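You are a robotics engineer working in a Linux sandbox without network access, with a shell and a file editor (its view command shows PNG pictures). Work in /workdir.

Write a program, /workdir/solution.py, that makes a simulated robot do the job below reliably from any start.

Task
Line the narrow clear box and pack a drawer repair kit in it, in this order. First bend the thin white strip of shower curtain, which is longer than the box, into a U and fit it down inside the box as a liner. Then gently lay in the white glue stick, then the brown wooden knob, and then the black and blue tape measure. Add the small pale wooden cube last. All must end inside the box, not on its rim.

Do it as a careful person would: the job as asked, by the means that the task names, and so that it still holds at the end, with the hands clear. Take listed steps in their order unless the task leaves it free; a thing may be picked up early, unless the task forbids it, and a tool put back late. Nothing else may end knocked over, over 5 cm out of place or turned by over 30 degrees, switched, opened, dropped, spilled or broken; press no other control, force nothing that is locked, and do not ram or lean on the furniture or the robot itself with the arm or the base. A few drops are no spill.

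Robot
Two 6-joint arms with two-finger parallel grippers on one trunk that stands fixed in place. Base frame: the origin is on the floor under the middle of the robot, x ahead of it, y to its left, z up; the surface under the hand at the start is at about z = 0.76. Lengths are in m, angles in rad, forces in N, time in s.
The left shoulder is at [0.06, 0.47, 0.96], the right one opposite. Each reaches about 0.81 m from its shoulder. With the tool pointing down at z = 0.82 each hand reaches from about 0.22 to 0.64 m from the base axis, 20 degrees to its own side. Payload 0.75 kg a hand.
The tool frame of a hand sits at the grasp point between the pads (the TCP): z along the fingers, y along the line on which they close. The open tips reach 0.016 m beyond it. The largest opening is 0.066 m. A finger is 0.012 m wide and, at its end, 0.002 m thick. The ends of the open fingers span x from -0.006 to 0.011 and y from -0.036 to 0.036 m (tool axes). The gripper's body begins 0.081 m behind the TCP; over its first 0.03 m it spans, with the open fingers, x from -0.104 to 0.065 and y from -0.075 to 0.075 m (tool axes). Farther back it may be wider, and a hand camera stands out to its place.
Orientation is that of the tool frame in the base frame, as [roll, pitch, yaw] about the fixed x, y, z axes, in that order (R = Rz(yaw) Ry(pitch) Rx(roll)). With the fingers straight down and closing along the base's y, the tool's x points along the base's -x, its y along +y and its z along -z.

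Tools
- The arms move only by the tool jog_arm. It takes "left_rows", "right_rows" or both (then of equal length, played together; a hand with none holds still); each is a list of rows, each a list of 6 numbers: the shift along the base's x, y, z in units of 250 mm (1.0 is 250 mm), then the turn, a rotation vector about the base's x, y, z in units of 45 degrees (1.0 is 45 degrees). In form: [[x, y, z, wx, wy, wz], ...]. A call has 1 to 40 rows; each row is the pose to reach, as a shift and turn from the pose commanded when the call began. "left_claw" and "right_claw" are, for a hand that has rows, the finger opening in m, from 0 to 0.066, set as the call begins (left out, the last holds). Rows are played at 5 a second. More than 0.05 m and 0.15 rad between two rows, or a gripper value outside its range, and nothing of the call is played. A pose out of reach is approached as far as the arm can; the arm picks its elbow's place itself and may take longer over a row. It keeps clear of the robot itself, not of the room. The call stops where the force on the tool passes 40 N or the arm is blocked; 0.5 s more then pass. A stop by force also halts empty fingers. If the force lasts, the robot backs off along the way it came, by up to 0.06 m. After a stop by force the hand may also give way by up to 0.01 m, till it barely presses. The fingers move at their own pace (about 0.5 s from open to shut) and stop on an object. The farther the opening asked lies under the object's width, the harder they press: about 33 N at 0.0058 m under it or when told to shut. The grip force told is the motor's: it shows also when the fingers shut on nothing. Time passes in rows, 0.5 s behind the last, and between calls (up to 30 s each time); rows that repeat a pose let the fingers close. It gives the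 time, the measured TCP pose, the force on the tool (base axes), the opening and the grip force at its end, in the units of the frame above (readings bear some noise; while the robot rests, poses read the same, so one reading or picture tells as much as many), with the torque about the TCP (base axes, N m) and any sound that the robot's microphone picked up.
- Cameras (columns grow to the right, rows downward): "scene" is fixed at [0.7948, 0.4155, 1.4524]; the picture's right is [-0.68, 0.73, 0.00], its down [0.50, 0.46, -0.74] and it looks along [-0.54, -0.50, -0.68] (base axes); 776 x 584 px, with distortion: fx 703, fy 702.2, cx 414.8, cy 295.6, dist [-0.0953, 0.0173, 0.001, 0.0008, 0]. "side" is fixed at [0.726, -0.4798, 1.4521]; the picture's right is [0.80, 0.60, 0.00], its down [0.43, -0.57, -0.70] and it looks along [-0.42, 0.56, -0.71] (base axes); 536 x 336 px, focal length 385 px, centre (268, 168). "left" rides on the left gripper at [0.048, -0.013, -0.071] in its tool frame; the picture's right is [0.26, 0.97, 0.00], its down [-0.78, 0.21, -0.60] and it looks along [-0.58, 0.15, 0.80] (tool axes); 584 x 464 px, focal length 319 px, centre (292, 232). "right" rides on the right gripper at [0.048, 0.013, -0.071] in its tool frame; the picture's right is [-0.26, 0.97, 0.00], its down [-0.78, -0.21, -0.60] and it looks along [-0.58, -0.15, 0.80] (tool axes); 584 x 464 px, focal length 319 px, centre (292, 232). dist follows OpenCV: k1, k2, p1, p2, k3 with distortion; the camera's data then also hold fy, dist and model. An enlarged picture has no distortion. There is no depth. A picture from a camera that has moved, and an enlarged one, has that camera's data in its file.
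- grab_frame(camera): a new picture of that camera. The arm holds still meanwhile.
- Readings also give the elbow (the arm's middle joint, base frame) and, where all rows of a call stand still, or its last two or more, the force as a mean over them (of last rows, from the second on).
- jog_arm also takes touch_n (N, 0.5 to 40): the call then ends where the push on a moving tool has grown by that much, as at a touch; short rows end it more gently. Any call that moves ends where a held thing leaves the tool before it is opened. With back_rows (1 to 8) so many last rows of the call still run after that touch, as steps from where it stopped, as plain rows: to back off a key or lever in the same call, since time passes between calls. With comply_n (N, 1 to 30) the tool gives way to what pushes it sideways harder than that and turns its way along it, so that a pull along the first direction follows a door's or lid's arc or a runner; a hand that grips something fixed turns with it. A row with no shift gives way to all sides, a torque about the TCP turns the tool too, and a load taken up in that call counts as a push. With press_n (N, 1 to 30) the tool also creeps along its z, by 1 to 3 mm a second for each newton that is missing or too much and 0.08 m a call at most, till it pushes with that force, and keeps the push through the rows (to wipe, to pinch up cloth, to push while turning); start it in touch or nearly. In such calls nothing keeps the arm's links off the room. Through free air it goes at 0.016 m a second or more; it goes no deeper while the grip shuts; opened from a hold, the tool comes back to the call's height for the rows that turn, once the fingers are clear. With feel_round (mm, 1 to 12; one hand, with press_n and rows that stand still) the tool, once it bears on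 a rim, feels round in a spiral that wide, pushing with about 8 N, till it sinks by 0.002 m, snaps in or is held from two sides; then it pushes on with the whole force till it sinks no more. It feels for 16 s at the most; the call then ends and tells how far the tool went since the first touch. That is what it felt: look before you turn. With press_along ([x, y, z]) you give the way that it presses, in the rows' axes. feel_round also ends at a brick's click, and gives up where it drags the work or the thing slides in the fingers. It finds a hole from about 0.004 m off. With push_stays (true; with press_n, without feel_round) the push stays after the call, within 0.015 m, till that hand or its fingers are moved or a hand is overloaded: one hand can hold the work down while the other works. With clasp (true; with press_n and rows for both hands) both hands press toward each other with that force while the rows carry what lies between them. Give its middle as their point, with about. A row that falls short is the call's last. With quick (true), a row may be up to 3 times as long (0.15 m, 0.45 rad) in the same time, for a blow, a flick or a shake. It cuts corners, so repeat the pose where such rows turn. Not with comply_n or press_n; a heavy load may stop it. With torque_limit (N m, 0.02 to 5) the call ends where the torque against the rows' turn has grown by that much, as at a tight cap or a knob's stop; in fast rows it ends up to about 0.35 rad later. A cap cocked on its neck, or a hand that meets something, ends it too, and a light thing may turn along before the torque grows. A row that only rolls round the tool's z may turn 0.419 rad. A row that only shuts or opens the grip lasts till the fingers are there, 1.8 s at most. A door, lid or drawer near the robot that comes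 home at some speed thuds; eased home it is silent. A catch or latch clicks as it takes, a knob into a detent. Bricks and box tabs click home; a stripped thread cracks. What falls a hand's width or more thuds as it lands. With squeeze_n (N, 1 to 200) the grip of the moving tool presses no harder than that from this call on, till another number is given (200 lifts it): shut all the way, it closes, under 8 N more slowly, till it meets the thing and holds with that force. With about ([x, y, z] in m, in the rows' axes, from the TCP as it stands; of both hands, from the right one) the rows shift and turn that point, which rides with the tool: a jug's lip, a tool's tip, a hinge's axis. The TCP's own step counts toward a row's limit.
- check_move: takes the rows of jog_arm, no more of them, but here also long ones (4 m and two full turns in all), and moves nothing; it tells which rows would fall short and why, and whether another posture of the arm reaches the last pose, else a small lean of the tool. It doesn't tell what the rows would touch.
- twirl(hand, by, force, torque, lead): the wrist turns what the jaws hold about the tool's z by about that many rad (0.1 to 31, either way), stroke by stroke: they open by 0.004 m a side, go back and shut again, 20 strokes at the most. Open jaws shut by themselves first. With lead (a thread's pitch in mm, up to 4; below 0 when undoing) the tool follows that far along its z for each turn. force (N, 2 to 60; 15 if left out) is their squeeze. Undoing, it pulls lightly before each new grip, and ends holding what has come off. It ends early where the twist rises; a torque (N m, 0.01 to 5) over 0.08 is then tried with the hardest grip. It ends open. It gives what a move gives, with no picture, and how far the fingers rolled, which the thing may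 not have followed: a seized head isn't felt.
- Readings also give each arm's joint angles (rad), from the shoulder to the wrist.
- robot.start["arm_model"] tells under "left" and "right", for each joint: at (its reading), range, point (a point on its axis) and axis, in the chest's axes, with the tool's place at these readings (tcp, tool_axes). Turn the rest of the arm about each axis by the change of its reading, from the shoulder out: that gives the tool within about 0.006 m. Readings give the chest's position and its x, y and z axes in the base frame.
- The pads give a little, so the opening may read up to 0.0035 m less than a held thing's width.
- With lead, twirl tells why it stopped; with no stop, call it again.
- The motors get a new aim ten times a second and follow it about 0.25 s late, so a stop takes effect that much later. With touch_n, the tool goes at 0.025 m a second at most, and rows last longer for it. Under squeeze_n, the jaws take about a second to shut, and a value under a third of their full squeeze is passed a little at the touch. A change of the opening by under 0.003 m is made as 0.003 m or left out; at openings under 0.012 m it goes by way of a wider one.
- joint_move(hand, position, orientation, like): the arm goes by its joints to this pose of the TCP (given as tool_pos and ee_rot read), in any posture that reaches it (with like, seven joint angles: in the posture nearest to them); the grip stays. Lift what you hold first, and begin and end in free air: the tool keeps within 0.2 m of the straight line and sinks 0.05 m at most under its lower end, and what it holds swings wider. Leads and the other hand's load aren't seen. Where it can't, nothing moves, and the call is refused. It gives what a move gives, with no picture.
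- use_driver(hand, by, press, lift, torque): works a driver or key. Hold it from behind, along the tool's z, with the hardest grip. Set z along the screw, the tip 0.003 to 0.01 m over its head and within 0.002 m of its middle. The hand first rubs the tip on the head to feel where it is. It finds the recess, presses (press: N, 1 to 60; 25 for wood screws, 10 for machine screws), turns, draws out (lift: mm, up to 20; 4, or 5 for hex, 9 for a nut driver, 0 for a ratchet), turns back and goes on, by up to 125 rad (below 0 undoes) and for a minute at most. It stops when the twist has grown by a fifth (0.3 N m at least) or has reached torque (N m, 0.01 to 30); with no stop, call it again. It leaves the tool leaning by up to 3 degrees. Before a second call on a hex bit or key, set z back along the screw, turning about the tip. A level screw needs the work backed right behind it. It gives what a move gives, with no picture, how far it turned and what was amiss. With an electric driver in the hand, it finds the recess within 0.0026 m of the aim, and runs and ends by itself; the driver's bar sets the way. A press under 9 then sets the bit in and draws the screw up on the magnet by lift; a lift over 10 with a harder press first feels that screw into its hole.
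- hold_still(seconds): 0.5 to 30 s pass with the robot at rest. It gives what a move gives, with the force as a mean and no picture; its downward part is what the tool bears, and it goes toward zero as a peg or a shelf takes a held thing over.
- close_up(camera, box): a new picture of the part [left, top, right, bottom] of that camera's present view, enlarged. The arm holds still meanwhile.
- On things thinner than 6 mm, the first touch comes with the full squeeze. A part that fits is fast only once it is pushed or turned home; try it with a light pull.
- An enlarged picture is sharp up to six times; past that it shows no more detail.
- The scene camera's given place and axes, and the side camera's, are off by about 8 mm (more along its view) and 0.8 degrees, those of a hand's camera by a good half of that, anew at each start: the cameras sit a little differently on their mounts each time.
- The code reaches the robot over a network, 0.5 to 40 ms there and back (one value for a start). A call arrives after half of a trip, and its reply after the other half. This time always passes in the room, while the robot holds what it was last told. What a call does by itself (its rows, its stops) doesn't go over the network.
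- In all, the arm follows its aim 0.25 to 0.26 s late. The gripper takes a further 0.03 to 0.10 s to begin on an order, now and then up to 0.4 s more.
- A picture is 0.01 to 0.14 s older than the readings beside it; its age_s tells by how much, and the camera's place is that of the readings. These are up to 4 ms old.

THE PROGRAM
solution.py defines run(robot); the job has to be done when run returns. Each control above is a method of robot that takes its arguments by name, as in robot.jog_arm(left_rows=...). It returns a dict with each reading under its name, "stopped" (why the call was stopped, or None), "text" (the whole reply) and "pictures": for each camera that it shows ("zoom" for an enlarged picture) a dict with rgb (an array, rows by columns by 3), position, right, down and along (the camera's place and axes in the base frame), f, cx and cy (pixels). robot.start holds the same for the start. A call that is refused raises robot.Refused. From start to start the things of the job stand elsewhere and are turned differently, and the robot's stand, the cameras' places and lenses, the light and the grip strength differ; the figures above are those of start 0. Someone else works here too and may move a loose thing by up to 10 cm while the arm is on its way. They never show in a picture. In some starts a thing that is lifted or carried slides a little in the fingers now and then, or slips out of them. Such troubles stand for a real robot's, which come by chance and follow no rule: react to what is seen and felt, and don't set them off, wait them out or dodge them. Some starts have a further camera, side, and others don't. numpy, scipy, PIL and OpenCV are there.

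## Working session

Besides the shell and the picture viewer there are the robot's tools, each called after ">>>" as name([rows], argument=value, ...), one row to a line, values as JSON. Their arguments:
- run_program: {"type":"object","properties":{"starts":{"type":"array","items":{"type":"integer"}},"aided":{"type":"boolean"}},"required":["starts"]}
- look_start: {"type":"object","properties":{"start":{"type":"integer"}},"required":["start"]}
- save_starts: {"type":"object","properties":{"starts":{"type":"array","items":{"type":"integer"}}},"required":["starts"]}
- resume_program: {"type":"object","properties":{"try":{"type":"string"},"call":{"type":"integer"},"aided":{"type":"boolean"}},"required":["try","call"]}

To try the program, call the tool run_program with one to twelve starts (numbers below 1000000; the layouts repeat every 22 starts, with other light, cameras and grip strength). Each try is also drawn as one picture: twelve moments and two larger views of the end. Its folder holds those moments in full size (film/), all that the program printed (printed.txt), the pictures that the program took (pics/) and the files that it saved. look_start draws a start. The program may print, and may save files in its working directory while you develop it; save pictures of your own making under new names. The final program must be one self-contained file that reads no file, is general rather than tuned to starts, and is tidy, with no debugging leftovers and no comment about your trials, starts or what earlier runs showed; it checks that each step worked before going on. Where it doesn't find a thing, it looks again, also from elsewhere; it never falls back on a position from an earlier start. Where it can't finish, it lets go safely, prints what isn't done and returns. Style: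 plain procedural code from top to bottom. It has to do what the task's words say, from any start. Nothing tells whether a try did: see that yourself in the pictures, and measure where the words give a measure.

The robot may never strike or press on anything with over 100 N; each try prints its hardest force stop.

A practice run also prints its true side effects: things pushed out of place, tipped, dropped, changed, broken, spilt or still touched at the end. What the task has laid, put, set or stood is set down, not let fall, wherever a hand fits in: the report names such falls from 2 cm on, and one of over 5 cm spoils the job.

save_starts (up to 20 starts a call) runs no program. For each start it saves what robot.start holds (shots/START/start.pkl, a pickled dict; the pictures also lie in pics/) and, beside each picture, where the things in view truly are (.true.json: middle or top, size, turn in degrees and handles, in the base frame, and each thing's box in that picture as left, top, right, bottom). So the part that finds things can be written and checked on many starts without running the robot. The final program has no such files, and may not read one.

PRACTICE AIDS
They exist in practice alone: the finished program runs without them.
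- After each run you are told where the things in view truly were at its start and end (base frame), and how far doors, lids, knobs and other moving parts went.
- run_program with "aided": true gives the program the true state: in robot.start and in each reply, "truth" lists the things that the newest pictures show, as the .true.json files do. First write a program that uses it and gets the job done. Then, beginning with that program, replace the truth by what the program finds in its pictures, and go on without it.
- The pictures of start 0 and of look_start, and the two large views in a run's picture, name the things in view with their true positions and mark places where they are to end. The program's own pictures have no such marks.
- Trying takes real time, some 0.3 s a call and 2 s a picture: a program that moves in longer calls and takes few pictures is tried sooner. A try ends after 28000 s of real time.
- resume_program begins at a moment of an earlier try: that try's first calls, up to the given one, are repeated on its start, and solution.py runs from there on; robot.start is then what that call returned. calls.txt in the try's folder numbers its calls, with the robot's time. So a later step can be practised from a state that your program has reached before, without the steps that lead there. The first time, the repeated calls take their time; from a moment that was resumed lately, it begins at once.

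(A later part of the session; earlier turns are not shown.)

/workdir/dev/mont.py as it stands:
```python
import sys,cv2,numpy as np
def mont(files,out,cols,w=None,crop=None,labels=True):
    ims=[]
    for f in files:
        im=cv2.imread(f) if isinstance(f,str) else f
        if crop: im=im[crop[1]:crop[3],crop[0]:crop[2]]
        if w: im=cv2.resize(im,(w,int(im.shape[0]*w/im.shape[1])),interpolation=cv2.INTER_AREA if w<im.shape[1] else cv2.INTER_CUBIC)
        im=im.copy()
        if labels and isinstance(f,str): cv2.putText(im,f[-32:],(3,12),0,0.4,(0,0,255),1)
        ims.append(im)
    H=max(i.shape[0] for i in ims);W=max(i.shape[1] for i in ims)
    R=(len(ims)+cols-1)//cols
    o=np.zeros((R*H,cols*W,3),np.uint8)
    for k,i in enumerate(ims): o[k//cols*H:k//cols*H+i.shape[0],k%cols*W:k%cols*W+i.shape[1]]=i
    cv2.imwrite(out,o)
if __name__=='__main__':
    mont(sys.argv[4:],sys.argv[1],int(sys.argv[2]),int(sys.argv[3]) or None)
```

>>> run_program(starts=[1012,1013,1014,1015,1016,1017,1018,1019,1020,1021])

```text
start 1012: the program ran to its end; ended at 379 s after 315 calls; force stops 1, the hardest at 40 N; side effects: none; picture: runs/061_start1012/film.png
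truly, at the start (base frame, m): shower curtain scrap middle [0.37, -0.2, 0.761], its own corners [[0.264, -0.178, 0.76], [0.268, -0.238, 0.76], [0.476, -0.222, 0.76], [0.472, -0.162, 0.76]], 100% lying open; ring box top [0.4, 0.0, 0.764], turned -90.0 degrees; glue stick middle [0.28, 0.0, 0.774], turned 0.0 degrees; old wooden knob middle [0.42, 0.259, 0.773], turned -31.0 degrees; tape measure middle [0.333, 0.239, 0.793], turned -162.0 degrees; wooden block middle [0.459, -0.262, 0.772], turned -40.0 degrees; ring box middle [0.4, 0.0, 0.79], turned -90.0 degrees; trial board middle [0.28, 0.0, 0.764], turned -90.0 degrees; gem cluster middle [0.524, -0.178, 0.763], turned -15.0 degrees; gem cluster middle [0.552, -0.116, 0.763], turned -70.0 degrees; clear gem middle [0.528, 0.063, 0.767], turned -137.0 degrees; clear gem middle [0.549, 0.047, 0.767], turned -8.0 degrees; clear gem middle [0.536, 0.088, 0.767], turned 155.0 degrees; white dish middle [0.555, 0.075, 0.773], turned -90.0 degrees; clear gem middle [0.557, 0.071, 0.767], turned -133.0 degrees; gem cluster middle [0.537, -0.337, 0.763], turned 40.0 degrees
truly, at the end (base frame, m): shower curtain scrap middle [0.4, -0.009, 0.777], its own corners [[0.377, -0.071, 0.823], [0.421, -0.071, 0.819], [0.428, 0.061, 0.798], [0.373, 0.064, 0.796]], 71% lying open; glue stick middle [0.379, 0.002, 0.77], turned 1.0 degrees; old wooden knob middle [0.405, -0.04, 0.778], turned -41.0 degrees; tape measure middle [0.402, 0.019, 0.798], turned 93.0 degrees; wooden block middle [0.404, -0.039, 0.803], turned 1.0 degrees; ring box middle [0.399, 0.0, 0.79], turned -90.0 degrees; orange gem middle [0.53, 0.242, 0.767], turned 91.0 degrees; gem cluster middle [0.537, -0.337, 0.763], turned 40.0 degrees; black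 gem middle [0.532, 0.205, 0.767], turned 67.0 degrees; gem cluster middle [0.524, -0.178, 0.763], turned -15.0 degrees; black gem middle [0.552, 0.231, 0.767], turned -136.0 degrees; blue dish middle [0.555, 0.225, 0.773], turned -90.0 degrees; blue gem middle [0.563, 0.252, 0.767], turned -90.0 degrees; orange gem middle [0.559, 0.209, 0.767], turned -83.0 degrees; green dish middle [0.555, 0.375, 0.773], turned -90.0 degrees; black gem middle [0.579, 0.223, 0.767], turned 165.0 degrees
Packing the stick: the stick is not where it was
The box is lined and packed.

start 1013: the program ran to its end; ended at 384 s after 327 calls; force stops 0; side effects: none; picture: runs/061_start1013/film.png
truly, at the start (base frame, m): shower curtain scrap middle [0.37, -0.2, 0.761], its own corners [[0.264, -0.178, 0.76], [0.268, -0.238, 0.76], [0.476, -0.222, 0.76], [0.472, -0.162, 0.76]], 100% lying open; ring box top [0.4, 0.0, 0.764], turned -90.0 degrees; glue stick middle [0.28, 0.0, 0.774], turned 0.0 degrees; old wooden knob middle [0.28, 0.208, 0.773], turned 29.0 degrees; tape measure middle [0.42, 0.253, 0.793], turned -13.0 degrees; wooden block middle [0.287, -0.392, 0.772], turned 116.0 degrees; ring box middle [0.4, 0.0, 0.79], turned -90.0 degrees; black gem middle [0.532, 0.205, 0.767], turned 67.0 degrees; orange gem middle [0.53, 0.242, 0.767], turned 91.0 degrees; blue dish middle [0.555, 0.225, 0.773], turned -90.0 degrees; black gem middle [0.552, 0.231, 0.767], turned -136.0 degrees; orange gem middle [0.559, 0.209, 0.767], turned -83.0 degrees; clear gem middle [0.536, 0.088, 0.767], turned 154.0 degrees; clear gem middle [0.528, 0.063, 0.767], turned -137.0 degrees; blue gem middle [0.563, 0.252, 0.767], turned -90.0 degrees; trial board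 middle [0.28, 0.0, 0.764], turned -90.0 degrees
truly, at the end (base frame, m): shower curtain scrap middle [0.398, 0.003, 0.775], its own corners [[0.379, -0.069, 0.807], [0.421, -0.065, 0.777], [0.426, 0.066, 0.811], [0.372, 0.063, 0.813]], 70% lying open; ring box top [0.401, 0.0, 0.764], turned -90.0 degrees; glue stick middle [0.383, 0.003, 0.77], turned -178.0 degrees; old wooden knob middle [0.407, -0.038, 0.778], turned 104.0 degrees; tape measure middle [0.404, 0.025, 0.798], turned -89.0 degrees; wooden block middle [0.408, -0.038, 0.803], turned 89.0 degrees; ring box middle [0.401, 0.0, 0.79], turned -90.0 degrees; orange gem middle [0.53, 0.242, 0.767], turned 91.0 degrees; black gem middle [0.532, 0.205, 0.767], turned 67.0 degrees; gem cluster middle [0.537, -0.337, 0.763], turned 40.0 degrees; gem cluster middle [0.524, -0.178, 0.763], turned -15.0 degrees; black gem middle [0.552, 0.231, 0.767], turned -136.0 degrees; blue dish middle [0.555, 0.225, 0.773], turned -90.0 degrees; blue gem middle [0.563, 0.252, 0.767], turned -90.0 degrees; orange gem middle [0.559, 0.209, 0.767], turned -83.0 degrees; green dish middle [0.555, 0.375, 0.773], turned -90.0 degrees
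Packing the stick: the stick is not where it was
The box is lined and packed.

start 1014: the program ran to its end; ended at 386 s after 318 calls; force stops 0; side effects: none; picture: runs/061_start1014/film.png
truly, at the start (base frame, m): shower curtain scrap middle [0.37, -0.2, 0.761], its own corners [[0.264, -0.178, 0.76], [0.268, -0.238, 0.76], [0.476, -0.222, 0.76], [0.472, -0.162, 0.76]], 100% lying open; ring box top [0.407, 0.002, 0.764], turned -97.0 degrees; glue stick middle [0.28, 0.0, 0.774], turned 0.0 degrees; old wooden knob middle [0.307, 0.18, 0.773], turned 177.0 degrees; tape measure middle [0.407, 0.311, 0.793], turned 20.0 degrees; wooden block middle [0.342, -0.266, 0.772], turned 161.0 degrees; ring box middle [0.407, 0.002, 0.79], turned -97.0 degrees; trial board middle [0.28, 0.0, 0.764], turned -90.0 degrees; gem cluster middle [0.524, -0.178, 0.763], turned -15.0 degrees; gem cluster middle [0.552, -0.116, 0.763], turned -70.0 degrees; clear gem middle [0.528, 0.063, 0.767], turned -137.0 degrees; clear gem middle [0.549, 0.047, 0.767], turned -8.0 degrees; gem cluster middle [0.537, -0.337, 0.763], turned 40.0 degrees; clear gem middle [0.536, 0.088, 0.767], turned 155.0 degrees; white dish middle [0.555, 0.075, 0.773], turned -90.0 degrees; clear gem middle [0.557, 0.071, 0.767], turned -133.0 degrees
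truly, at the end (base frame, m): shower curtain scrap middle [0.407, 0.004, 0.775], its own corners [[0.379, -0.067, 0.807], [0.425, -0.064, 0.798], [0.444, 0.058, 0.811], [0.392, 0.074, 0.815]], 71% lying open; ring box top [0.406, 0.002, 0.764], turned -96.0 degrees; glue stick middle [0.426, -0.004, 0.77], turned -4.0 degrees; old wooden knob middle [0.398, -0.035, 0.778], turned -134.0 degrees; tape measure middle [0.405, 0.025, 0.798], turned -94.0 degrees; wooden block middle [0.397, -0.037, 0.803], turned 84.0 degrees; ring box middle [0.406, 0.002, 0.79], turned -96.0 degrees; gem cluster middle [0.537, -0.337, 0.763], turned 40.0 degrees; gem cluster middle [0.524, -0.178, 0.763], turned -15.0 degrees; orange gem middle [0.53, 0.242, 0.767], turned 91.0 degrees; black gem middle [0.532, 0.205, 0.767], turned 67.0 degrees; black gem middle [0.552, 0.231, 0.767], turned -136.0 degrees; blue dish middle [0.555, 0.225, 0.773], turned -90.0 degrees; blue gem middle [0.563, 0.252, 0.767], turned -90.0 degrees; orange gem middle [0.559, 0.209, 0.767], turned -83.0 degrees; green dish middle [0.555, 0.375, 0.773], turned -90.0 degrees
Packing the stick: the stick is not where it was
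The box is lined and packed.

start 1015: the program ran to its end; ended at 339 s after 287 calls; force stops 0; side effects: none; picture: runs/061_start1015/film.png
truly, at the start (base frame, m): shower curtain scrap middle [0.37, -0.2, 0.761], its own corners [[0.264, -0.178, 0.76], [0.268, -0.238, 0.76], [0.476, -0.222, 0.76], [0.472, -0.162, 0.76]], 100% lying open; ring box top [0.404, 0.019, 0.764], turned 97.0 degrees; glue stick middle [0.28, 0.0, 0.774], turned 0.0 degrees; old wooden knob middle [0.393, 0.16, 0.773], turned 146.0 degrees; tape measure middle [0.322, 0.232, 0.793], turned -104.0 degrees; wooden block middle [0.235, -0.369, 0.772], turned 129.0 degrees; ring box middle [0.404, 0.019, 0.79], turned 97.0 degrees; trial board middle [0.28, 0.0, 0.764], turned -90.0 degrees; gem cluster middle [0.524, -0.178, 0.763], turned -15.0 degrees; black gem middle [0.532, 0.205, 0.767], turned 67.0 degrees; clear gem middle [0.536, 0.088, 0.767], turned 154.0 degrees; clear gem middle [0.528, 0.063, 0.767], turned -137.0 degrees; orange gem middle [0.53, 0.242, 0.767], turned 91.0 degrees; gem cluster middle [0.552, -0.116, 0.763], turned -70.0 degrees; white dish middle [0.555, 0.075, 0.773], turned -90.0 degrees; blue dish middle [0.555, 0.225, 0.773], turned -90.0 degrees
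truly, at the end (base frame, m): shower curtain scrap middle [0.403, 0.016, 0.775], its own corners [[0.39, -0.042, 0.812], [0.439, -0.036, 0.801], [0.426, 0.083, 0.805], [0.371, 0.081, 0.809]], 68% lying open; ring box top [0.404, 0.019, 0.764], turned 97.0 degrees; glue stick middle [0.425, 0.018, 0.77], turned 9.0 degrees; old wooden knob middle [0.405, -0.018, 0.778], turned -163.0 degrees; tape measure middle [0.401, 0.036, 0.798], turned -81.0 degrees; wooden block middle [0.404, -0.014, 0.803], turned 97.0 degrees; ring box middle [0.404, 0.019, 0.79], turned 97.0 degrees; orange gem middle [0.53, 0.242, 0.767], turned 91.0 degrees; black gem middle [0.532, 0.205, 0.767], turned 67.0 degrees; gem cluster middle [0.524, -0.178, 0.763], turned -15.0 degrees; black gem middle [0.552, 0.231, 0.767], turned -136.0 degrees; blue dish middle [0.555, 0.225, 0.773], turned -90.0 degrees; gem cluster middle [0.537, -0.337, 0.763], turned 40.0 degrees; blue gem middle [0.563, 0.252, 0.767], turned -90.0 degrees; green dish middle [0.555, 0.375, 0.773], turned -90.0 degrees; orange gem middle [0.559, 0.209, 0.767], turned -83.0 degrees
The box is lined and packed.

start 1016: the program ran to its end; ended at 369 s after 311 calls; force stops 0; side effects: none; picture: runs/061_start1016/film.png
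truly, at the start (base frame, m): shower curtain scrap middle [0.42, -0.25, 0.761], its own corners [[0.314, -0.228, 0.76], [0.318, -0.288, 0.76], [0.526, -0.272, 0.76], [0.522, -0.212, 0.76]], 100% lying open; ring box top [0.45, -0.05, 0.764], turned -90.0 degrees; glue stick middle [0.33, -0.05, 0.774], turned 0.0 degrees; old wooden knob middle [0.356, 0.239, 0.773], turned 145.0 degrees; tape measure middle [0.447, 0.085, 0.793], turned 90.0 degrees; wooden block middle [0.446, -0.483, 0.772], turned -96.0 degrees; ring box middle [0.45, -0.05, 0.79], turned -90.0 degrees; trial board middle [0.33, -0.05, 0.764], turned -90.0 degrees; gem cluster middle [0.574, -0.228, 0.763], turned -15.0 degrees; gem cluster middle [0.602, -0.166, 0.763], turned -70.0 degrees; black gem middle [0.582, 0.155, 0.767], turned 67.0 degrees; orange gem middle [0.58, 0.192, 0.767], turned 91.0 degrees; clear gem middle [0.586, 0.038, 0.767], turned 155.0 degrees; clear gem middle [0.578, 0.013, 0.767], turned -137.0 degrees; black gem middle [0.602, 0.181, 0.767], turned -136.0 degrees; blue dish middle [0.605, 0.175, 0.773], turned -90.0 degrees
truly, at the end (base frame, m): shower curtain scrap middle [0.448, -0.043, 0.773], its own corners [[0.436, -0.116, 0.801], [0.47, -0.086, 0.779], [0.477, 0.014, 0.809], [0.422, 0.015, 0.815]], 67% lying open; ring box top [0.449, -0.049, 0.764], turned -91.0 degrees; glue stick middle [0.426, -0.053, 0.77], turned 0.0 degrees; old wooden knob middle [0.449, -0.084, 0.778], turned -152.0 degrees; tape measure middle [0.453, -0.019, 0.798], turned 91.0 degrees; wooden block middle [0.449, -0.082, 0.803], turned 0.0 degrees; ring box middle [0.449, -0.049, 0.79], turned -91.0 degrees; orange gem middle [0.58, 0.192, 0.767], turned 91.0 degrees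; gem cluster middle [0.587, -0.387, 0.763], turned 40.0 degrees; gem cluster middle [0.574, -0.228, 0.763], turned -15.0 degrees; black gem middle [0.582, 0.155, 0.767], turned 67.0 degrees; black gem middle [0.602, 0.181, 0.767], turned -136.0 degrees; blue dish middle [0.605, 0.175, 0.773], turned -90.0 degrees; blue gem middle [0.613, 0.202, 0.767], turned -90.0 degrees; green dish middle [0.605, 0.325, 0.773], turned -90.0 degrees; orange gem middle [0.609, 0.159, 0.767], turned -83.0 degrees
The box is lined and packed.

start 1017: the program ran to its end; ended at 383 s after 315 calls; force stops 0; side effects: none; picture: runs/061_start1017/film.png
truly, at the start (base frame, m): shower curtain scrap middle [0.37, -0.2, 0.761], its own corners [[0.264, -0.178, 0.76], [0.268, -0.238, 0.76], [0.476, -0.222, 0.76], [0.472, -0.162, 0.76]], 100% lying open; ring box top [0.412, -0.018, 0.764], turned 98.0 degrees; glue stick middle [0.28, 0.0, 0.774], turned 0.0 degrees; old wooden knob middle [0.256, 0.269, 0.773], turned -5.0 degrees; tape measure middle [0.416, 0.145, 0.793], turned 153.0 degrees; wooden block middle [0.296, -0.331, 0.772], turned -88.0 degrees; ring box middle [0.412, -0.018, 0.79], turned 98.0 degrees; trial board middle [0.28, 0.0, 0.764], turned -90.0 degrees; gem cluster middle [0.524, -0.178, 0.763], turned -15.0 degrees; gem cluster middle [0.552, -0.116, 0.763], turned -70.0 degrees; clear gem middle [0.528, 0.063, 0.767], turned -137.0 degrees; clear gem middle [0.536, 0.088, 0.767], turned 154.0 degrees; gem cluster middle [0.537, -0.337, 0.763], turned 40.0 degrees; black gem middle [0.532, 0.205, 0.767], turned 67.0 degrees; clear gem middle [0.549, 0.047, 0.767], turned -8.0 degrees; white dish middle [0.555, 0.075, 0.773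], turned -90.0 degrees
truly, at the end (base frame, m): shower curtain scrap middle [0.412, -0.025, 0.777], its own corners [[0.403, -0.094, 0.822], [0.448, -0.078, 0.814], [0.432, 0.045, 0.799], [0.379, 0.045, 0.8]], 70% lying open; ring box top [0.411, -0.018, 0.764], turned 98.0 degrees; glue stick middle [0.431, -0.019, 0.77], turned 9.0 degrees; old wooden knob middle [0.41, -0.055, 0.778], turned 85.0 degrees; tape measure middle [0.404, 0.003, 0.798], turned 98.0 degrees; wooden block middle [0.411, -0.055, 0.803], turned 10.0 degrees; ring box middle [0.411, -0.018, 0.79], turned 98.0 degrees; orange gem middle [0.53, 0.242, 0.767], turned 91.0 degrees; black gem middle [0.532, 0.205, 0.767], turned 67.0 degrees; gem cluster middle [0.537, -0.337, 0.763], turned 40.0 degrees; black gem middle [0.552, 0.231, 0.767], turned -136.0 degrees; blue dish middle [0.555, 0.225, 0.773], turned -90.0 degrees; gem cluster middle [0.524, -0.178, 0.763], turned -15.0 degrees; blue gem middle [0.563, 0.252, 0.767], turned -90.0 degrees; orange gem middle [0.559, 0.209, 0.767], turned -83.0 degrees; black gem middle [0.579, 0.223, 0.767], turned 165.0 degrees
Packing the knob: the knob is not where it was
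The box is lined and packed.

start 1018: the program ran to its end; ended at 337 s after 283 calls; force stops 0; side effects: none; picture: runs/061_start1018/film.png
truly, at the start (base frame, m): shower curtain scrap middle [0.37, -0.2, 0.761], its own corners [[0.264, -0.178, 0.76], [0.268, -0.238, 0.76], [0.476, -0.222, 0.76], [0.472, -0.162, 0.76]], 100% lying open; ring box top [0.4, 0.0, 0.764], turned -90.0 degrees; glue stick middle [0.28, 0.0, 0.774], turned 0.0 degrees; old wooden knob middle [0.268, 0.176, 0.773], turned -113.0 degrees; tape measure middle [0.416, 0.237, 0.793], turned 65.0 degrees; wooden block middle [0.339, -0.269, 0.772], turned 163.0 degrees; ring box middle [0.4, 0.0, 0.79], turned -90.0 degrees; trial board middle [0.28, 0.0, 0.764], turned -90.0 degrees; gem cluster middle [0.524, -0.178, 0.763], turned -15.0 degrees; clear gem middle [0.528, 0.063, 0.767], turned -137.0 degrees; clear gem middle [0.536, 0.088, 0.767], turned 155.0 degrees; black gem middle [0.532, 0.205, 0.767], turned 67.0 degrees; orange gem middle [0.53, 0.242, 0.767], turned 91.0 degrees; white dish middle [0.555, 0.075, 0.773], turned -90.0 degrees; gem cluster middle [0.552, -0.116, 0.763], turned -70.0 degrees; clear gem middle [0.557, 0.071, 0.767], turned -133.0 degrees
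truly, at the end (base frame, m): shower curtain scrap middle [0.401, -0.006, 0.776], its own corners [[0.375, -0.068, 0.818], [0.419, -0.073, 0.815], [0.429, 0.061, 0.802], [0.375, 0.065, 0.798]], 70% lying open; ring box top [0.4, 0.0, 0.764], turned -90.0 degrees; glue stick middle [0.379, 0.004, 0.77], turned 0.0 degrees; old wooden knob middle [0.404, -0.036, 0.777], turned -21.0 degrees; tape measure middle [0.403, 0.022, 0.798], turned 90.0 degrees; wooden block middle [0.402, -0.036, 0.803], turned 150.0 degrees; ring box middle [0.4, 0.0, 0.79], turned -90.0 degrees; orange gem middle [0.53, 0.242, 0.767], turned 91.0 degrees; black gem middle [0.532, 0.205, 0.767], turned 67.0 degrees; black gem middle [0.552, 0.231, 0.767], turned -136.0 degrees; gem cluster middle [0.537, -0.337, 0.763], turned 40.0 degrees; blue dish middle [0.555, 0.225, 0.773], turned -90.0 degrees; gem cluster middle [0.524, -0.178, 0.763], turned -15.0 degrees; blue gem middle [0.563, 0.252, 0.767], turned -90.0 degrees; orange gem middle [0.559, 0.209, 0.767], turned -83.0 degrees; green dish middle [0.555, 0.375, 0.773], turned -90.0 degrees
The box is lined and packed.

start 1019: the program ran to its end; ended at 346 s after 293 calls; force stops 0; side effects: none; picture: runs/061_start1019/film.png
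truly, at the start (base frame, m): shower curtain scrap middle [0.37, -0.2, 0.761], its own corners [[0.264, -0.178, 0.76], [0.268, -0.238, 0.76], [0.476, -0.222, 0.76], [0.472, -0.162, 0.76]], 100% lying open; ring box top [0.4, 0.0, 0.764], turned -90.0 degrees; glue stick middle [0.28, 0.0, 0.774], turned 0.0 degrees; old wooden knob middle [0.365, 0.235, 0.773], turned 61.0 degrees; tape measure middle [0.361, 0.147, 0.793], turned -176.0 degrees; wooden block middle [0.38, -0.338, 0.772], turned -83.0 degrees; ring box middle [0.4, 0.0, 0.79], turned -90.0 degrees; trial board middle [0.28, 0.0, 0.764], turned -90.0 degrees; clear gem middle [0.528, 0.063, 0.767], turned -137.0 degrees; clear gem middle [0.536, 0.088, 0.767], turned 154.0 degrees; black gem middle [0.532, 0.205, 0.767], turned 67.0 degrees; white dish middle [0.555, 0.075, 0.773], turned -90.0 degrees; clear gem middle [0.549, 0.047, 0.767], turned -8.0 degrees; clear gem middle [0.557, 0.071, 0.767], turned -133.0 degrees; clear gem middle [0.564, 0.093, 0.767], turned -67.0 degrees; orange gem middle [0.53, 0.242, 0.767], turned 91.0 degrees
truly, at the end (base frame, m): shower curtain scrap middle [0.4, 0.002, 0.775], its own corners [[0.375, -0.066, 0.808], [0.416, -0.07, 0.773], [0.433, 0.059, 0.812], [0.378, 0.07, 0.814]], 70% lying open; ring box top [0.4, 0.0, 0.764], turned -90.0 degrees; glue stick middle [0.419, -0.001, 0.77], turned -1.0 degrees; old wooden knob middle [0.396, -0.039, 0.778], turned 96.0 degrees; tape measure middle [0.398, 0.022, 0.798], turned 88.0 degrees; wooden block middle [0.395, -0.039, 0.803], turned 0.0 degrees; ring box middle [0.4, 0.0, 0.79], turned -90.0 degrees; orange gem middle [0.53, 0.242, 0.767], turned 91.0 degrees; black gem middle [0.532, 0.205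, 0.767], turned 67.0 degrees; gem cluster middle [0.524, -0.178, 0.763], turned -15.0 degrees; gem cluster middle [0.537, -0.337, 0.763], turned 40.0 degrees; black gem middle [0.552, 0.231, 0.767], turned -136.0 degrees; blue dish middle [0.555, 0.225, 0.773], turned -90.0 degrees; blue gem middle [0.563, 0.252, 0.767], turned -90.0 degrees; orange gem middle [0.559, 0.209, 0.767], turned -83.0 degrees; green dish middle [0.555, 0.375, 0.773], turned -90.0 degrees
The box is lined and packed.

start 1020: the program ran to its end; ended at 340 s after 283 calls; force stops 0; side effects: none; picture: runs/061_start1020/film.png
truly, at the start (base frame, m): shower curtain scrap middle [0.37, -0.2, 0.761], its own corners [[0.264, -0.178, 0.76], [0.268, -0.238, 0.76], [0.476, -0.222, 0.76], [0.472, -0.162, 0.76]], 100% lying open; ring box top [0.408, -0.045, 0.764], turned 100.0 degrees; glue stick middle [0.28, 0.0, 0.774], turned 0.0 degrees; old wooden knob middle [0.315, 0.176, 0.773], turned 58.0 degrees; tape measure middle [0.443, 0.179, 0.793], turned -78.0 degrees; wooden block middle [0.354, -0.292, 0.772], turned 98.0 degrees; ring box middle [0.408, -0.045, 0.79], turned 100.0 degrees; trial board middle [0.28, 0.0, 0.764], turned -90.0 degrees; gem cluster middle [0.524, -0.178, 0.763], turned -15.0 degrees; gem cluster middle [0.552, -0.116, 0.763], turned -70.0 degrees; clear gem middle [0.528, 0.063, 0.767], turned -137.0 degrees; gem cluster middle [0.537, -0.337, 0.763], turned 40.0 degrees; clear gem middle [0.536, 0.088, 0.767], turned 155.0 degrees; clear gem middle [0.549, 0.047, 0.767], turned -8.0 degrees; white dish middle [0.555, 0.075, 0.773], turned -90.0 degrees; clear gem middle [0.557, 0.071, 0.767], turned -133.0 degrees
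truly, at the end (base frame, m): shower curtain scrap middle [0.409, -0.053, 0.775], its own corners [[0.395, -0.115, 0.818], [0.436, -0.112, 0.787], [0.425, 0.02, 0.791], [0.372, 0.011, 0.791]], 69% lying open; ring box top [0.409, -0.044, 0.764], turned 99.0 degrees; glue stick middle [0.387, -0.042, 0.77], turned 11.0 degrees; old wooden knob middle [0.418, -0.084, 0.778], turned 44.0 degrees; tape measure middle [0.408, -0.02, 0.798], turned -79.0 degrees; wooden block middle [0.416, -0.082, 0.803], turned 101.0 degrees; ring box middle [0.409, -0.044, 0.79], turned 99.0 degrees; orange gem middle [0.53, 0.242, 0.767], turned 91.0 degrees; gem cluster middle [0.537, -0.337, 0.763], turned 40.0 degrees; black gem middle [0.532, 0.205, 0.767], turned 67.0 degrees; black gem middle [0.552, 0.231, 0.767], turned -136.0 degrees; blue dish middle [0.555, 0.225, 0.773], turned -90.0 degrees; orange gem middle [0.559, 0.209, 0.767], turned -83.0 degrees; blue gem middle [0.563, 0.252, 0.767], turned -90.0 degrees; gem cluster middle [0.524, -0.178, 0.763], turned -15.0 degrees; gem cluster middle [0.562, -0.395, 0.763], turned -82.0 degrees
The box is lined and packed.

start 1021: the program ran to its end; ended at 343 s after 285 calls; force stops 0; side effects: none; picture: runs/061_start1021/film.png
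truly, at the start (base frame, m): shower curtain scrap middle [0.37, -0.15, 0.761], its own corners [[0.264, -0.128, 0.76], [0.268, -0.188, 0.76], [0.476, -0.172, 0.76], [0.472, -0.112, 0.76]], 100% lying open; ring box top [0.4, 0.05, 0.764], turned -90.0 degrees; glue stick middle [0.28, 0.05, 0.774], turned 0.0 degrees; old wooden knob middle [0.278, 0.33, 0.773], turned 89.0 degrees; tape measure middle [0.444, 0.32, 0.793], turned 0.0 degrees; wooden block middle [0.255, -0.248, 0.772], turned 109.0 degrees; ring box middle [0.4, 0.05, 0.79], turned -90.0 degrees; trial board middle [0.28, 0.05, 0.764], turned -90.0 degrees; gem cluster middle [0.524, -0.128, 0.763], turned -15.0 degrees; gem cluster middle [0.552, -0.066, 0.763], turned -70.0 degrees; gem cluster middle [0.537, -0.287, 0.763], turned 40.0 degrees; clear gem middle [0.528, 0.113, 0.767], turned -137.0 degrees; clear gem middle [0.549, 0.097, 0.767], turned -8.0 degrees; clear gem middle [0.536, 0.138, 0.767], turned 155.0 degrees; clear gem middle [0.557, 0.121, 0.767], turned -133.0 degrees; white dish middle [0.555, 0.125, 0.773], turned -90.0 degrees
truly, at the end (base frame, m): shower curtain scrap middle [0.398, 0.046, 0.775], its own corners [[0.38, -0.022, 0.815], [0.419, -0.018, 0.781], [0.426, 0.113, 0.799], [0.373, 0.113, 0.802]], 70% lying open; ring box top [0.4, 0.05, 0.764], turned -90.0 degrees; glue stick middle [0.419, 0.052, 0.77], turned 1.0 degrees; old wooden knob middle [0.394, 0.011, 0.778], turned 116.0 degrees; tape measure middle [0.397, 0.076, 0.798], turned -89.0 degrees; wooden block middle [0.394, 0.013, 0.803], turned 29.0 degrees; ring box middle [0.4, 0.05, 0.79], turned -90.0 degrees; orange gem middle [0.53, 0.292, 0.767], turned 91.0 degrees; gem cluster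 middle [0.537, -0.287, 0.763], turned 40.0 degrees; black gem middle [0.532, 0.255, 0.767], turned 67.0 degrees; black gem middle [0.552, 0.281, 0.767], turned -136.0 degrees; blue dish middle [0.555, 0.275, 0.773], turned -90.0 degrees; blue gem middle [0.563, 0.302, 0.767], turned -90.0 degrees; gem cluster middle [0.524, -0.128, 0.763], turned -15.0 degrees; orange gem middle [0.559, 0.259, 0.767], turned -83.0 degrees; green dish middle [0.555, 0.425, 0.773], turned -90.0 degrees
truly, parts that move: glue gun switch slides from 0 (shut) to 10 (open) mm: 0 at the start, 0 to 0 on the way, 0 at the end
The box is lined and packed.
```

```bash
cd /workdir/dev && cat t51.py; python3 t51.py 061 1012 1013 1014 1015 1016; cp /tmp/m.png /tmp/m1.png; python3 t51.py 061 1017 1018 1019 1020 1021; cp /tmp/m.png /tmp/m2.png; ls ../runs/061_start1012; grep -n -i "stop\|force" ../runs/061_start1012/calls.txt | head; head -5 ../runs/061_start1012/calls.txt; cat ../runs/061_start1012/printed.txt
```

```text
import sys,glob,json,cv2,numpy as np
from mont import mont
ims=[]
for s in sys.argv[2:]:
    d='/workdir/runs/%s_start%s'%(sys.argv[1],s)
    P=sorted(glob.glob(d+'/pics/*.png'))
    for f in P[-2:]:
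        im=cv2.imread(f); cv2.putText(im,s,(5,25),0,0.8,(0,0,255),2); ims.append(im)
mont(ims,'/tmp/m.png',4,390)
calls.txt
film
film.png
pics
printed.txt
solution.py
1 2.2 s jog_arm
2 3.3 s jog_arm
3 4.3 s hold_still
4 4.3 s grab_frame
5 5.7 s jog_arm
Packing the stick: the stick is not where it was
The box is lined and packed.
```

View /tmp/m1.png

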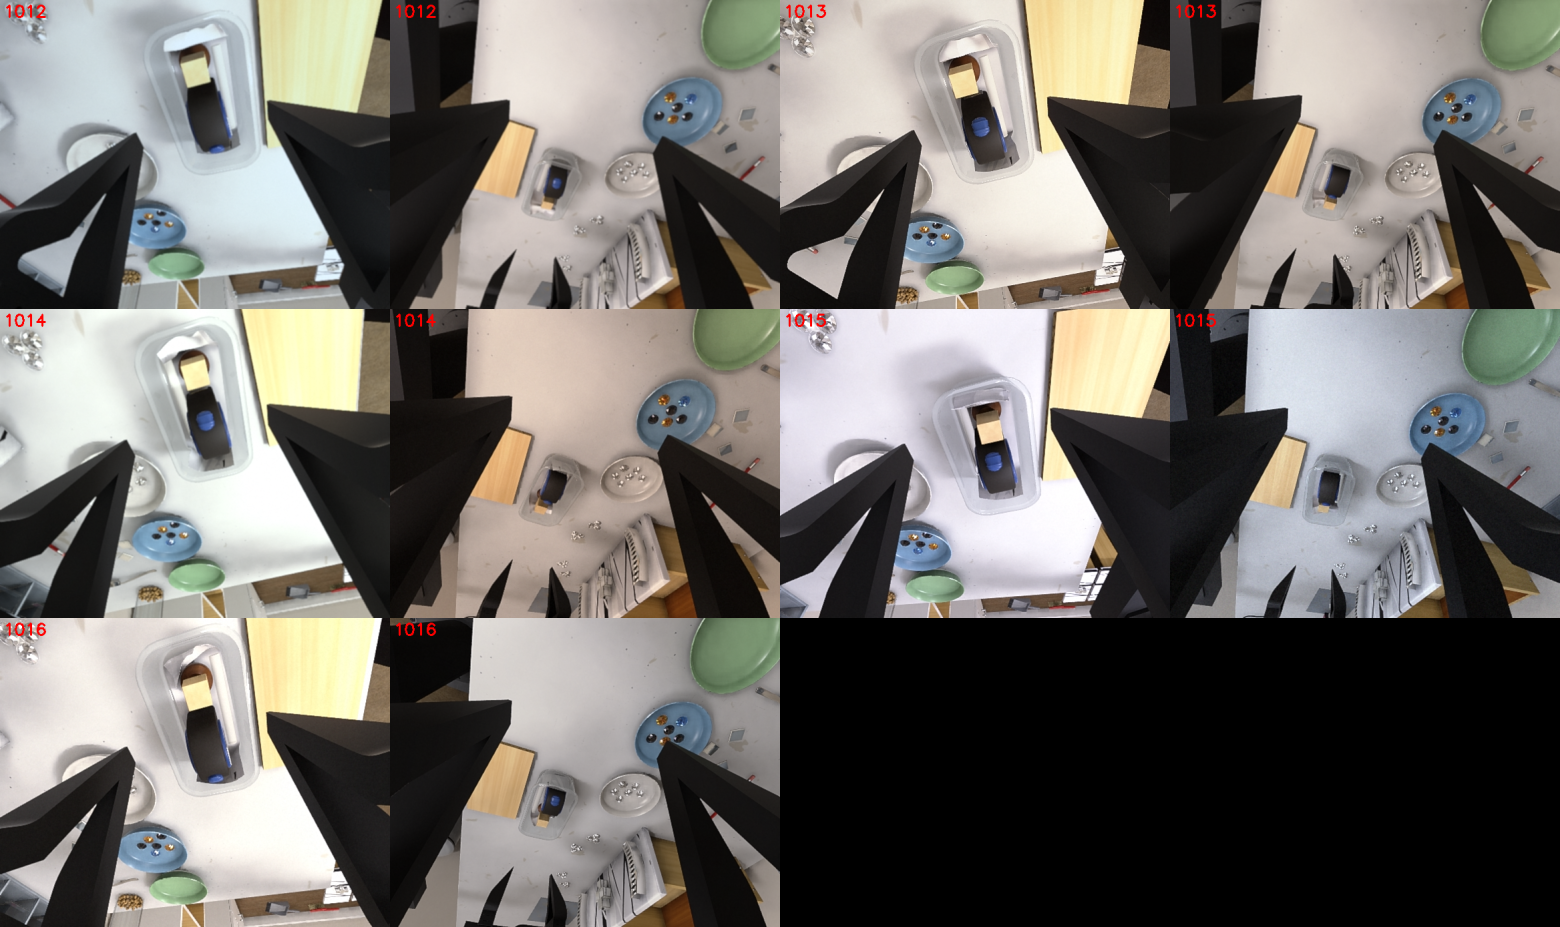

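View /tmp/m2.png

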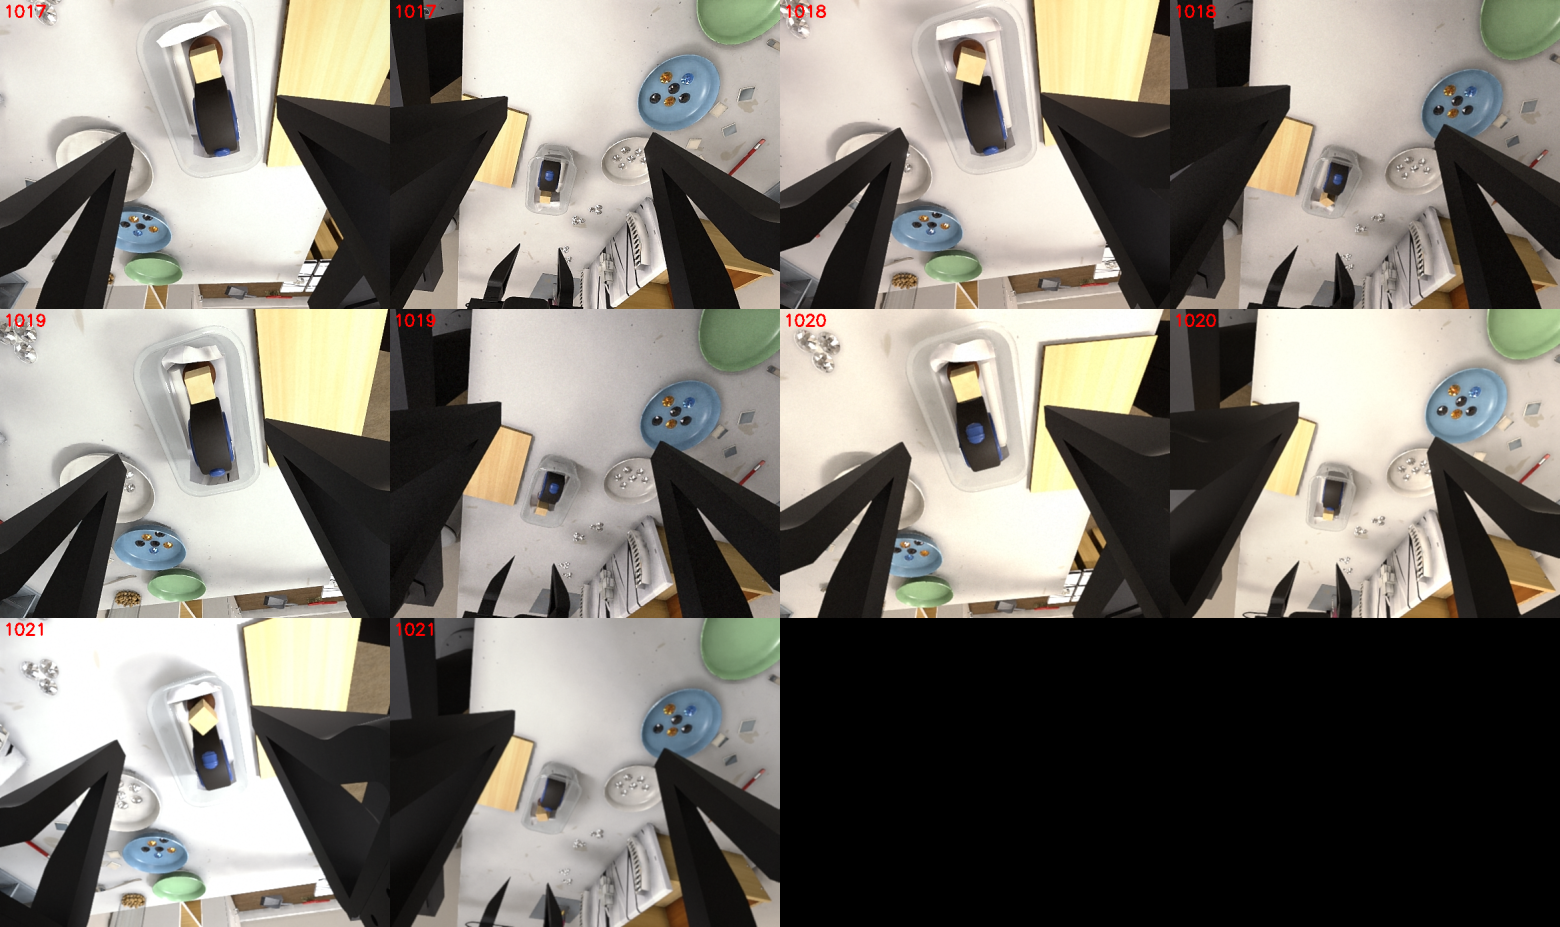

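View /workdir/runs/061_start1012/film.png

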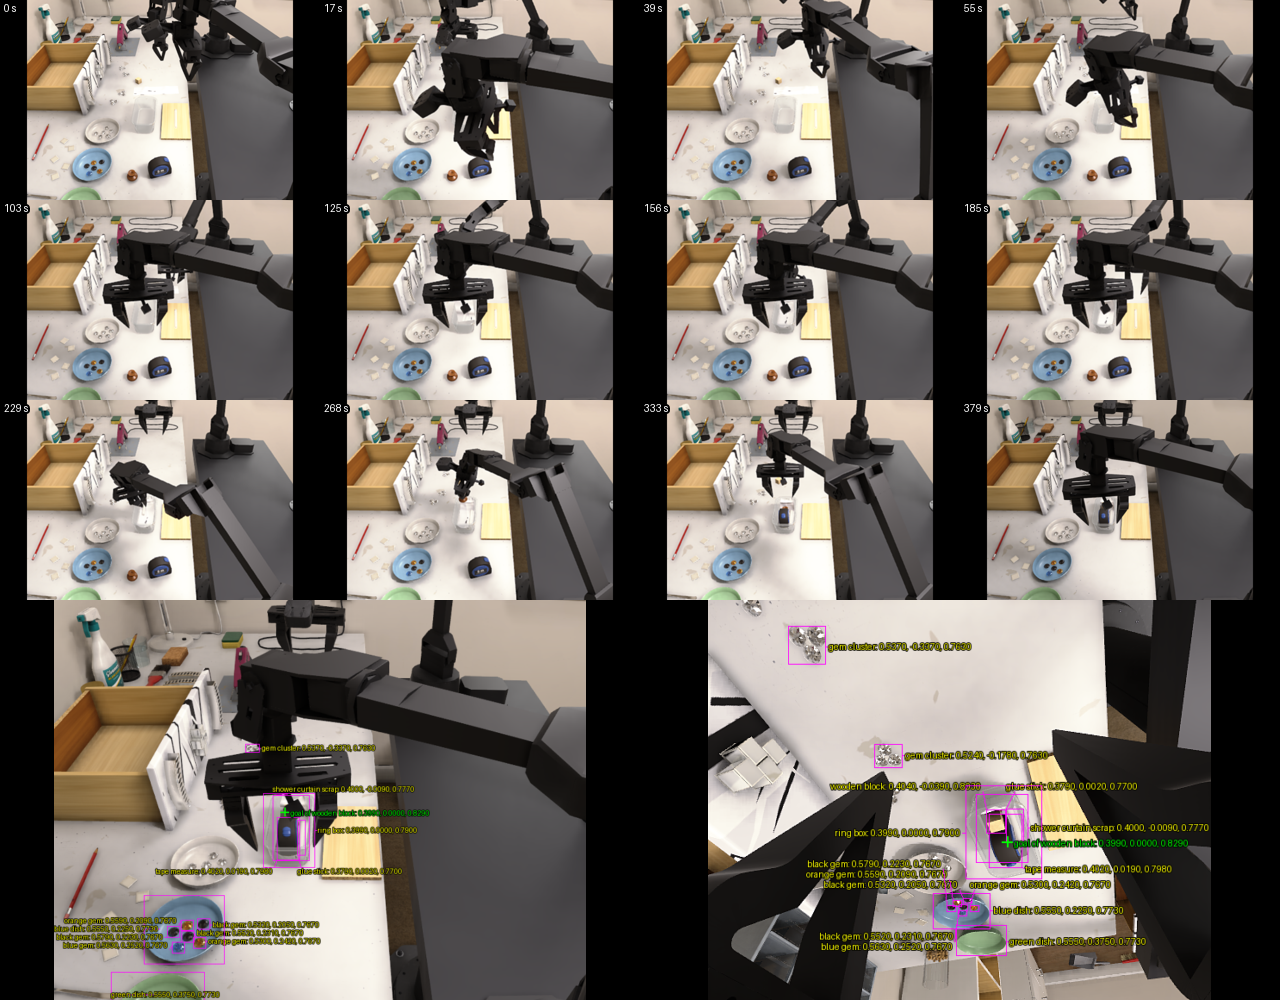

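```bash
cd /workdir; awk '{printf "%s:%s:%s ", $1,$2,substr($4,1,4)} END{print ""}' runs/061_start1012/calls.txt | fold -w 200; echo; ls src; wc -l src/*; cat dev/mk.sh
```

```text
1:2.2:jog_ 2:3.3:jog_ 3:4.3:hold 4:4.3:grab 5:5.7:jog_ 6:6.7:hold 7:6.7:grab 8:8.2:jog_ 9:9.2:hold 10:9.2:grab 11:10.8:jog_ 12:11.9:hold 13:11.9:grab 14:14.1:jog_ 15:15.1:hold 16:15.1:grab 17:16.7:jog
_ 18:17.7:hold 19:17.7:grab 20:19.6:jog_ 21:20.6:hold 22:20.6:grab 23:22.2:jog_ 24:23.2:hold 25:23.2:grab 26:24.7:jog_ 27:25.8:hold 28:25.8:grab 29:27.5:jog_ 30:28.5:hold 31:28.5:grab 32:30.5:jog_ 33:
31.5:hold 34:31.5:grab 35:33.2:jog_ 36:34.2:hold 37:34.2:grab 38:36.6:jog_ 39:37.6:hold 40:37.6:grab 41:38.9:jog_ 42:39.9:hold 43:40.0:grab 44:41.5:jog_ 45:42.5:hold 46:42.5:grab 47:44.0:jog_ 48:45.1:
hold 49:45.1:grab 50:47.2:jog_ 51:48.2:hold 52:48.2:grab 53:49.8:jog_ 54:50.8:hold 55:50.8:grab 56:52.7:jog_ 57:53.7:hold 58:53.8:grab 59:55.3:jog_ 60:56.3:hold 61:56.3:grab 62:57.8:jog_ 63:58.9:hold 
64:58.9:grab 65:60.6:jog_ 66:61.6:hold 67:61.6:grab 68:63.6:jog_ 69:64.6:hold 70:64.6:grab 71:66.3:jog_ 72:67.3:hold 73:67.3:grab 74:97.4:jog_ 75:101.2:jog_ 76:102.3:jog_ 77:103.0:jog_ 78:104.0:hold 7
9:104.0:grab 80:105.1:hold 81:105.1:grab 82:106.2:jog_ 83:107.1:jog_ 84:108.6:jog_ 85:115.1:jog_ 86:116.7:jog_ 87:119.6:jog_ 88:124.6:jog_ 89:125.5:jog_ 90:127.4:jog_ 91:129.2:jog_ 92:130.9:jog_ 93:13
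1.9:hold 94:131.9:grab 95:133.3:jog_ 96:134.8:jog_ 97:136.6:jog_ 98:137.8:jog_ 99:139.9:jog_ 100:141.7:jog_ 101:143.4:jog_ 102:144.4:hold 103:144.4:grab 104:146.3:jog_ 105:148.2:jog_ 106:149.3:hold 10
7:149.3:grab 108:150.6:jog_ 109:151.7:jog_ 110:152.4:jog_ 111:153.9:jog_ 112:155.2:jog_ 113:156.5:jog_ 114:158.0:jog_ 115:159.3:jog_ 116:160.4:jog_ 117:161.9:jog_ 118:163.8:jog_ 119:165.4:jog_ 120:166
.1:jog_ 121:167.2:jog_ 122:168.6:jog_ 123:169.9:jog_ 124:171.2:jog_ 125:174.6:jog_ 126:175.6:hold 127:175.6:grab 128:176.6:hold 129:176.6:grab 130:184.8:jog_ 131:186.5:jog_ 132:187.2:jog_ 133:187.9:jo
g_ 134:188.9:hold 135:189.0:grab 136:190.4:jog_ 137:191.2:jog_ 138:192.2:hold 139:192.2:grab 140:194.8:jog_ 141:195.9:jog_ 142:198.5:jog_ 143:199.5:hold 144:199.5:grab 145:201.3:jog_ 146:202.4:hold 14
7:202.4:grab 148:204.3:jog_ 149:205.3:hold 150:205.3:grab 151:209.0:jog_ 152:212.6:jog_ 153:214.1:jog_ 154:215.1:hold 155:215.1:grab 156:215.9:jog_ 157:216.8:jog_ 158:217.8:jog_ 159:219.5:jog_ 160:220
.4:jog_ 161:222.0:jog_ 162:223.3:jog_ 163:224.6:jog_ 164:226.2:jog_ 165:226.9:jog_ 166:227.9:hold 167:227.9:grab 168:229.0:hold 169:229.0:grab 170:230.0:jog_ 171:231.3:jog_ 172:232.0:jog_ 173:232.9:jo
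g_ 174:233.7:jog_ 175:234.4:jog_ 176:235.3:jog_ 177:236.0:jog_ 178:237.0:jog_ 179:237.7:jog_ 180:238.4:jog_ 181:239.9:jog_ 182:241.9:jog_ 183:243.3:jog_ 184:244.1:jog_ 185:245.5:jog_ 186:246.5:hold 18
7:246.5:grab 188:247.5:hold 189:247.5:grab 190:252.4:jog_ 191:253.9:jog_ 192:254.6:jog_ 193:255.6:hold 194:255.7:grab 195:256.4:jog_ 196:257.2:jog_ 197:257.9:jog_ 198:259.0:jog_ 199:259.9:jog_ 200:261
.9:jog_ 201:263.2:jog_ 202:264.6:jog_ 203:267.1:jog_ 204:268.2:jog_ 205:268.9:jog_ 206:269.9:jog_ 207:270.9:hold 208:270.9:grab 209:271.9:hold 210:271.9:grab 211:272.9:jog_ 212:273.8:jog_ 213:274.5:jo
g_ 214:275.8:jog_ 215:276.5:jog_ 216:277.2:jog_ 217:278.0:jog_ 218:278.9:jog_ 219:279.6:jog_ 220:280.3:jog_ 221:281.3:jog_ 222:282.0:jog_ 223:282.9:jog_ 224:283.6:jog_ 225:284.4:jog_ 226:285.1:jog_ 22
7:285.8:jog_ 228:286.8:jog_ 229:288.3:jog_ 230:290.2:jog_ 231:291.3:jog_ 232:294.3:jog_ 233:295.3:hold 234:295.3:grab 235:296.4:hold 236:296.4:grab 237:300.4:jog_ 238:301.8:jog_ 239:302.8:hold 240:302
.8:grab 241:303.6:jog_ 242:305.3:jog_ 243:306.2:jog_ 244:308.0:jog_ 245:309.3:jog_ 246:310.6:jog_ 247:314.4:jog_ 248:315.3:jog_ 249:316.3:hold 250:316.3:grab 251:317.3:hold 252:317.4:grab 253:318.3:jo
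g_ 254:319.6:jog_ 255:320.5:jog_ 256:321.3:jog_ 257:322.0:jog_ 258:322.9:jog_ 259:323.6:jog_ 260:324.7:jog_ 261:325.4:jog_ 262:326.3:jog_ 263:327.0:jog_ 264:327.8:jog_ 265:329.3:jog_ 266:331.2:jog_ 26
7:332.1:jog_ 268:333.1:jog_ 269:334.1:hold 270:334.1:grab 271:335.1:hold 272:335.1:grab 273:337.8:jog_ 274:339.6:jog_ 275:341.2:jog_ 276:342.2:hold 277:342.2:grab 278:343.0:jog_ 279:344.3:jog_ 280:345
.1:jog_ 281:345.8:jog_ 282:347.5:jog_ 283:349.0:jog_ 284:350.4:jog_ 285:352.5:jog_ 286:353.4:jog_ 287:354.4:hold 288:354.4:grab 289:355.5:hold 290:355.5:grab 291:356.5:jog_ 292:357.2:jog_ 293:358.5:jo
g_ 294:359.4:jog_ 295:360.2:jog_ 296:360.9:jog_ 297:361.6:jog_ 298:362.3:jog_ 299:363.3:jog_ 300:364.0:jog_ 301:364.9:jog_ 302:365.7:jog_ 303:366.5:jog_ 304:367.4:jog_ 305:368.1:jog_ 306:369.0:jog_ 30
7:370.6:jog_ 308:372.5:jog_ 309:373.2:jog_ 310:374.4:jog_ 311:375.5:hold 312:375.5:grab 313:376.5:hold 314:376.5:grab 315:379.1:jog_ 

10_head.py
20_arm.py
30_cal.py
40_see.py
50_plan.py
60_track.py
70_liner.py
80_pack.py
   54 src/10_head.py
  143 src/20_arm.py
  177 src/30_cal.py
  249 src/40_see.py
  219 src/50_plan.py
  169 src/60_track.py
  252 src/70_liner.py
  226 src/80_pack.py
 1489 total
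#!/bin/bash
cd /workdir; cat src/[0-9]*.py dev/dbg.py "$@" > solution.py; python3 -m py_compile solution.py
```

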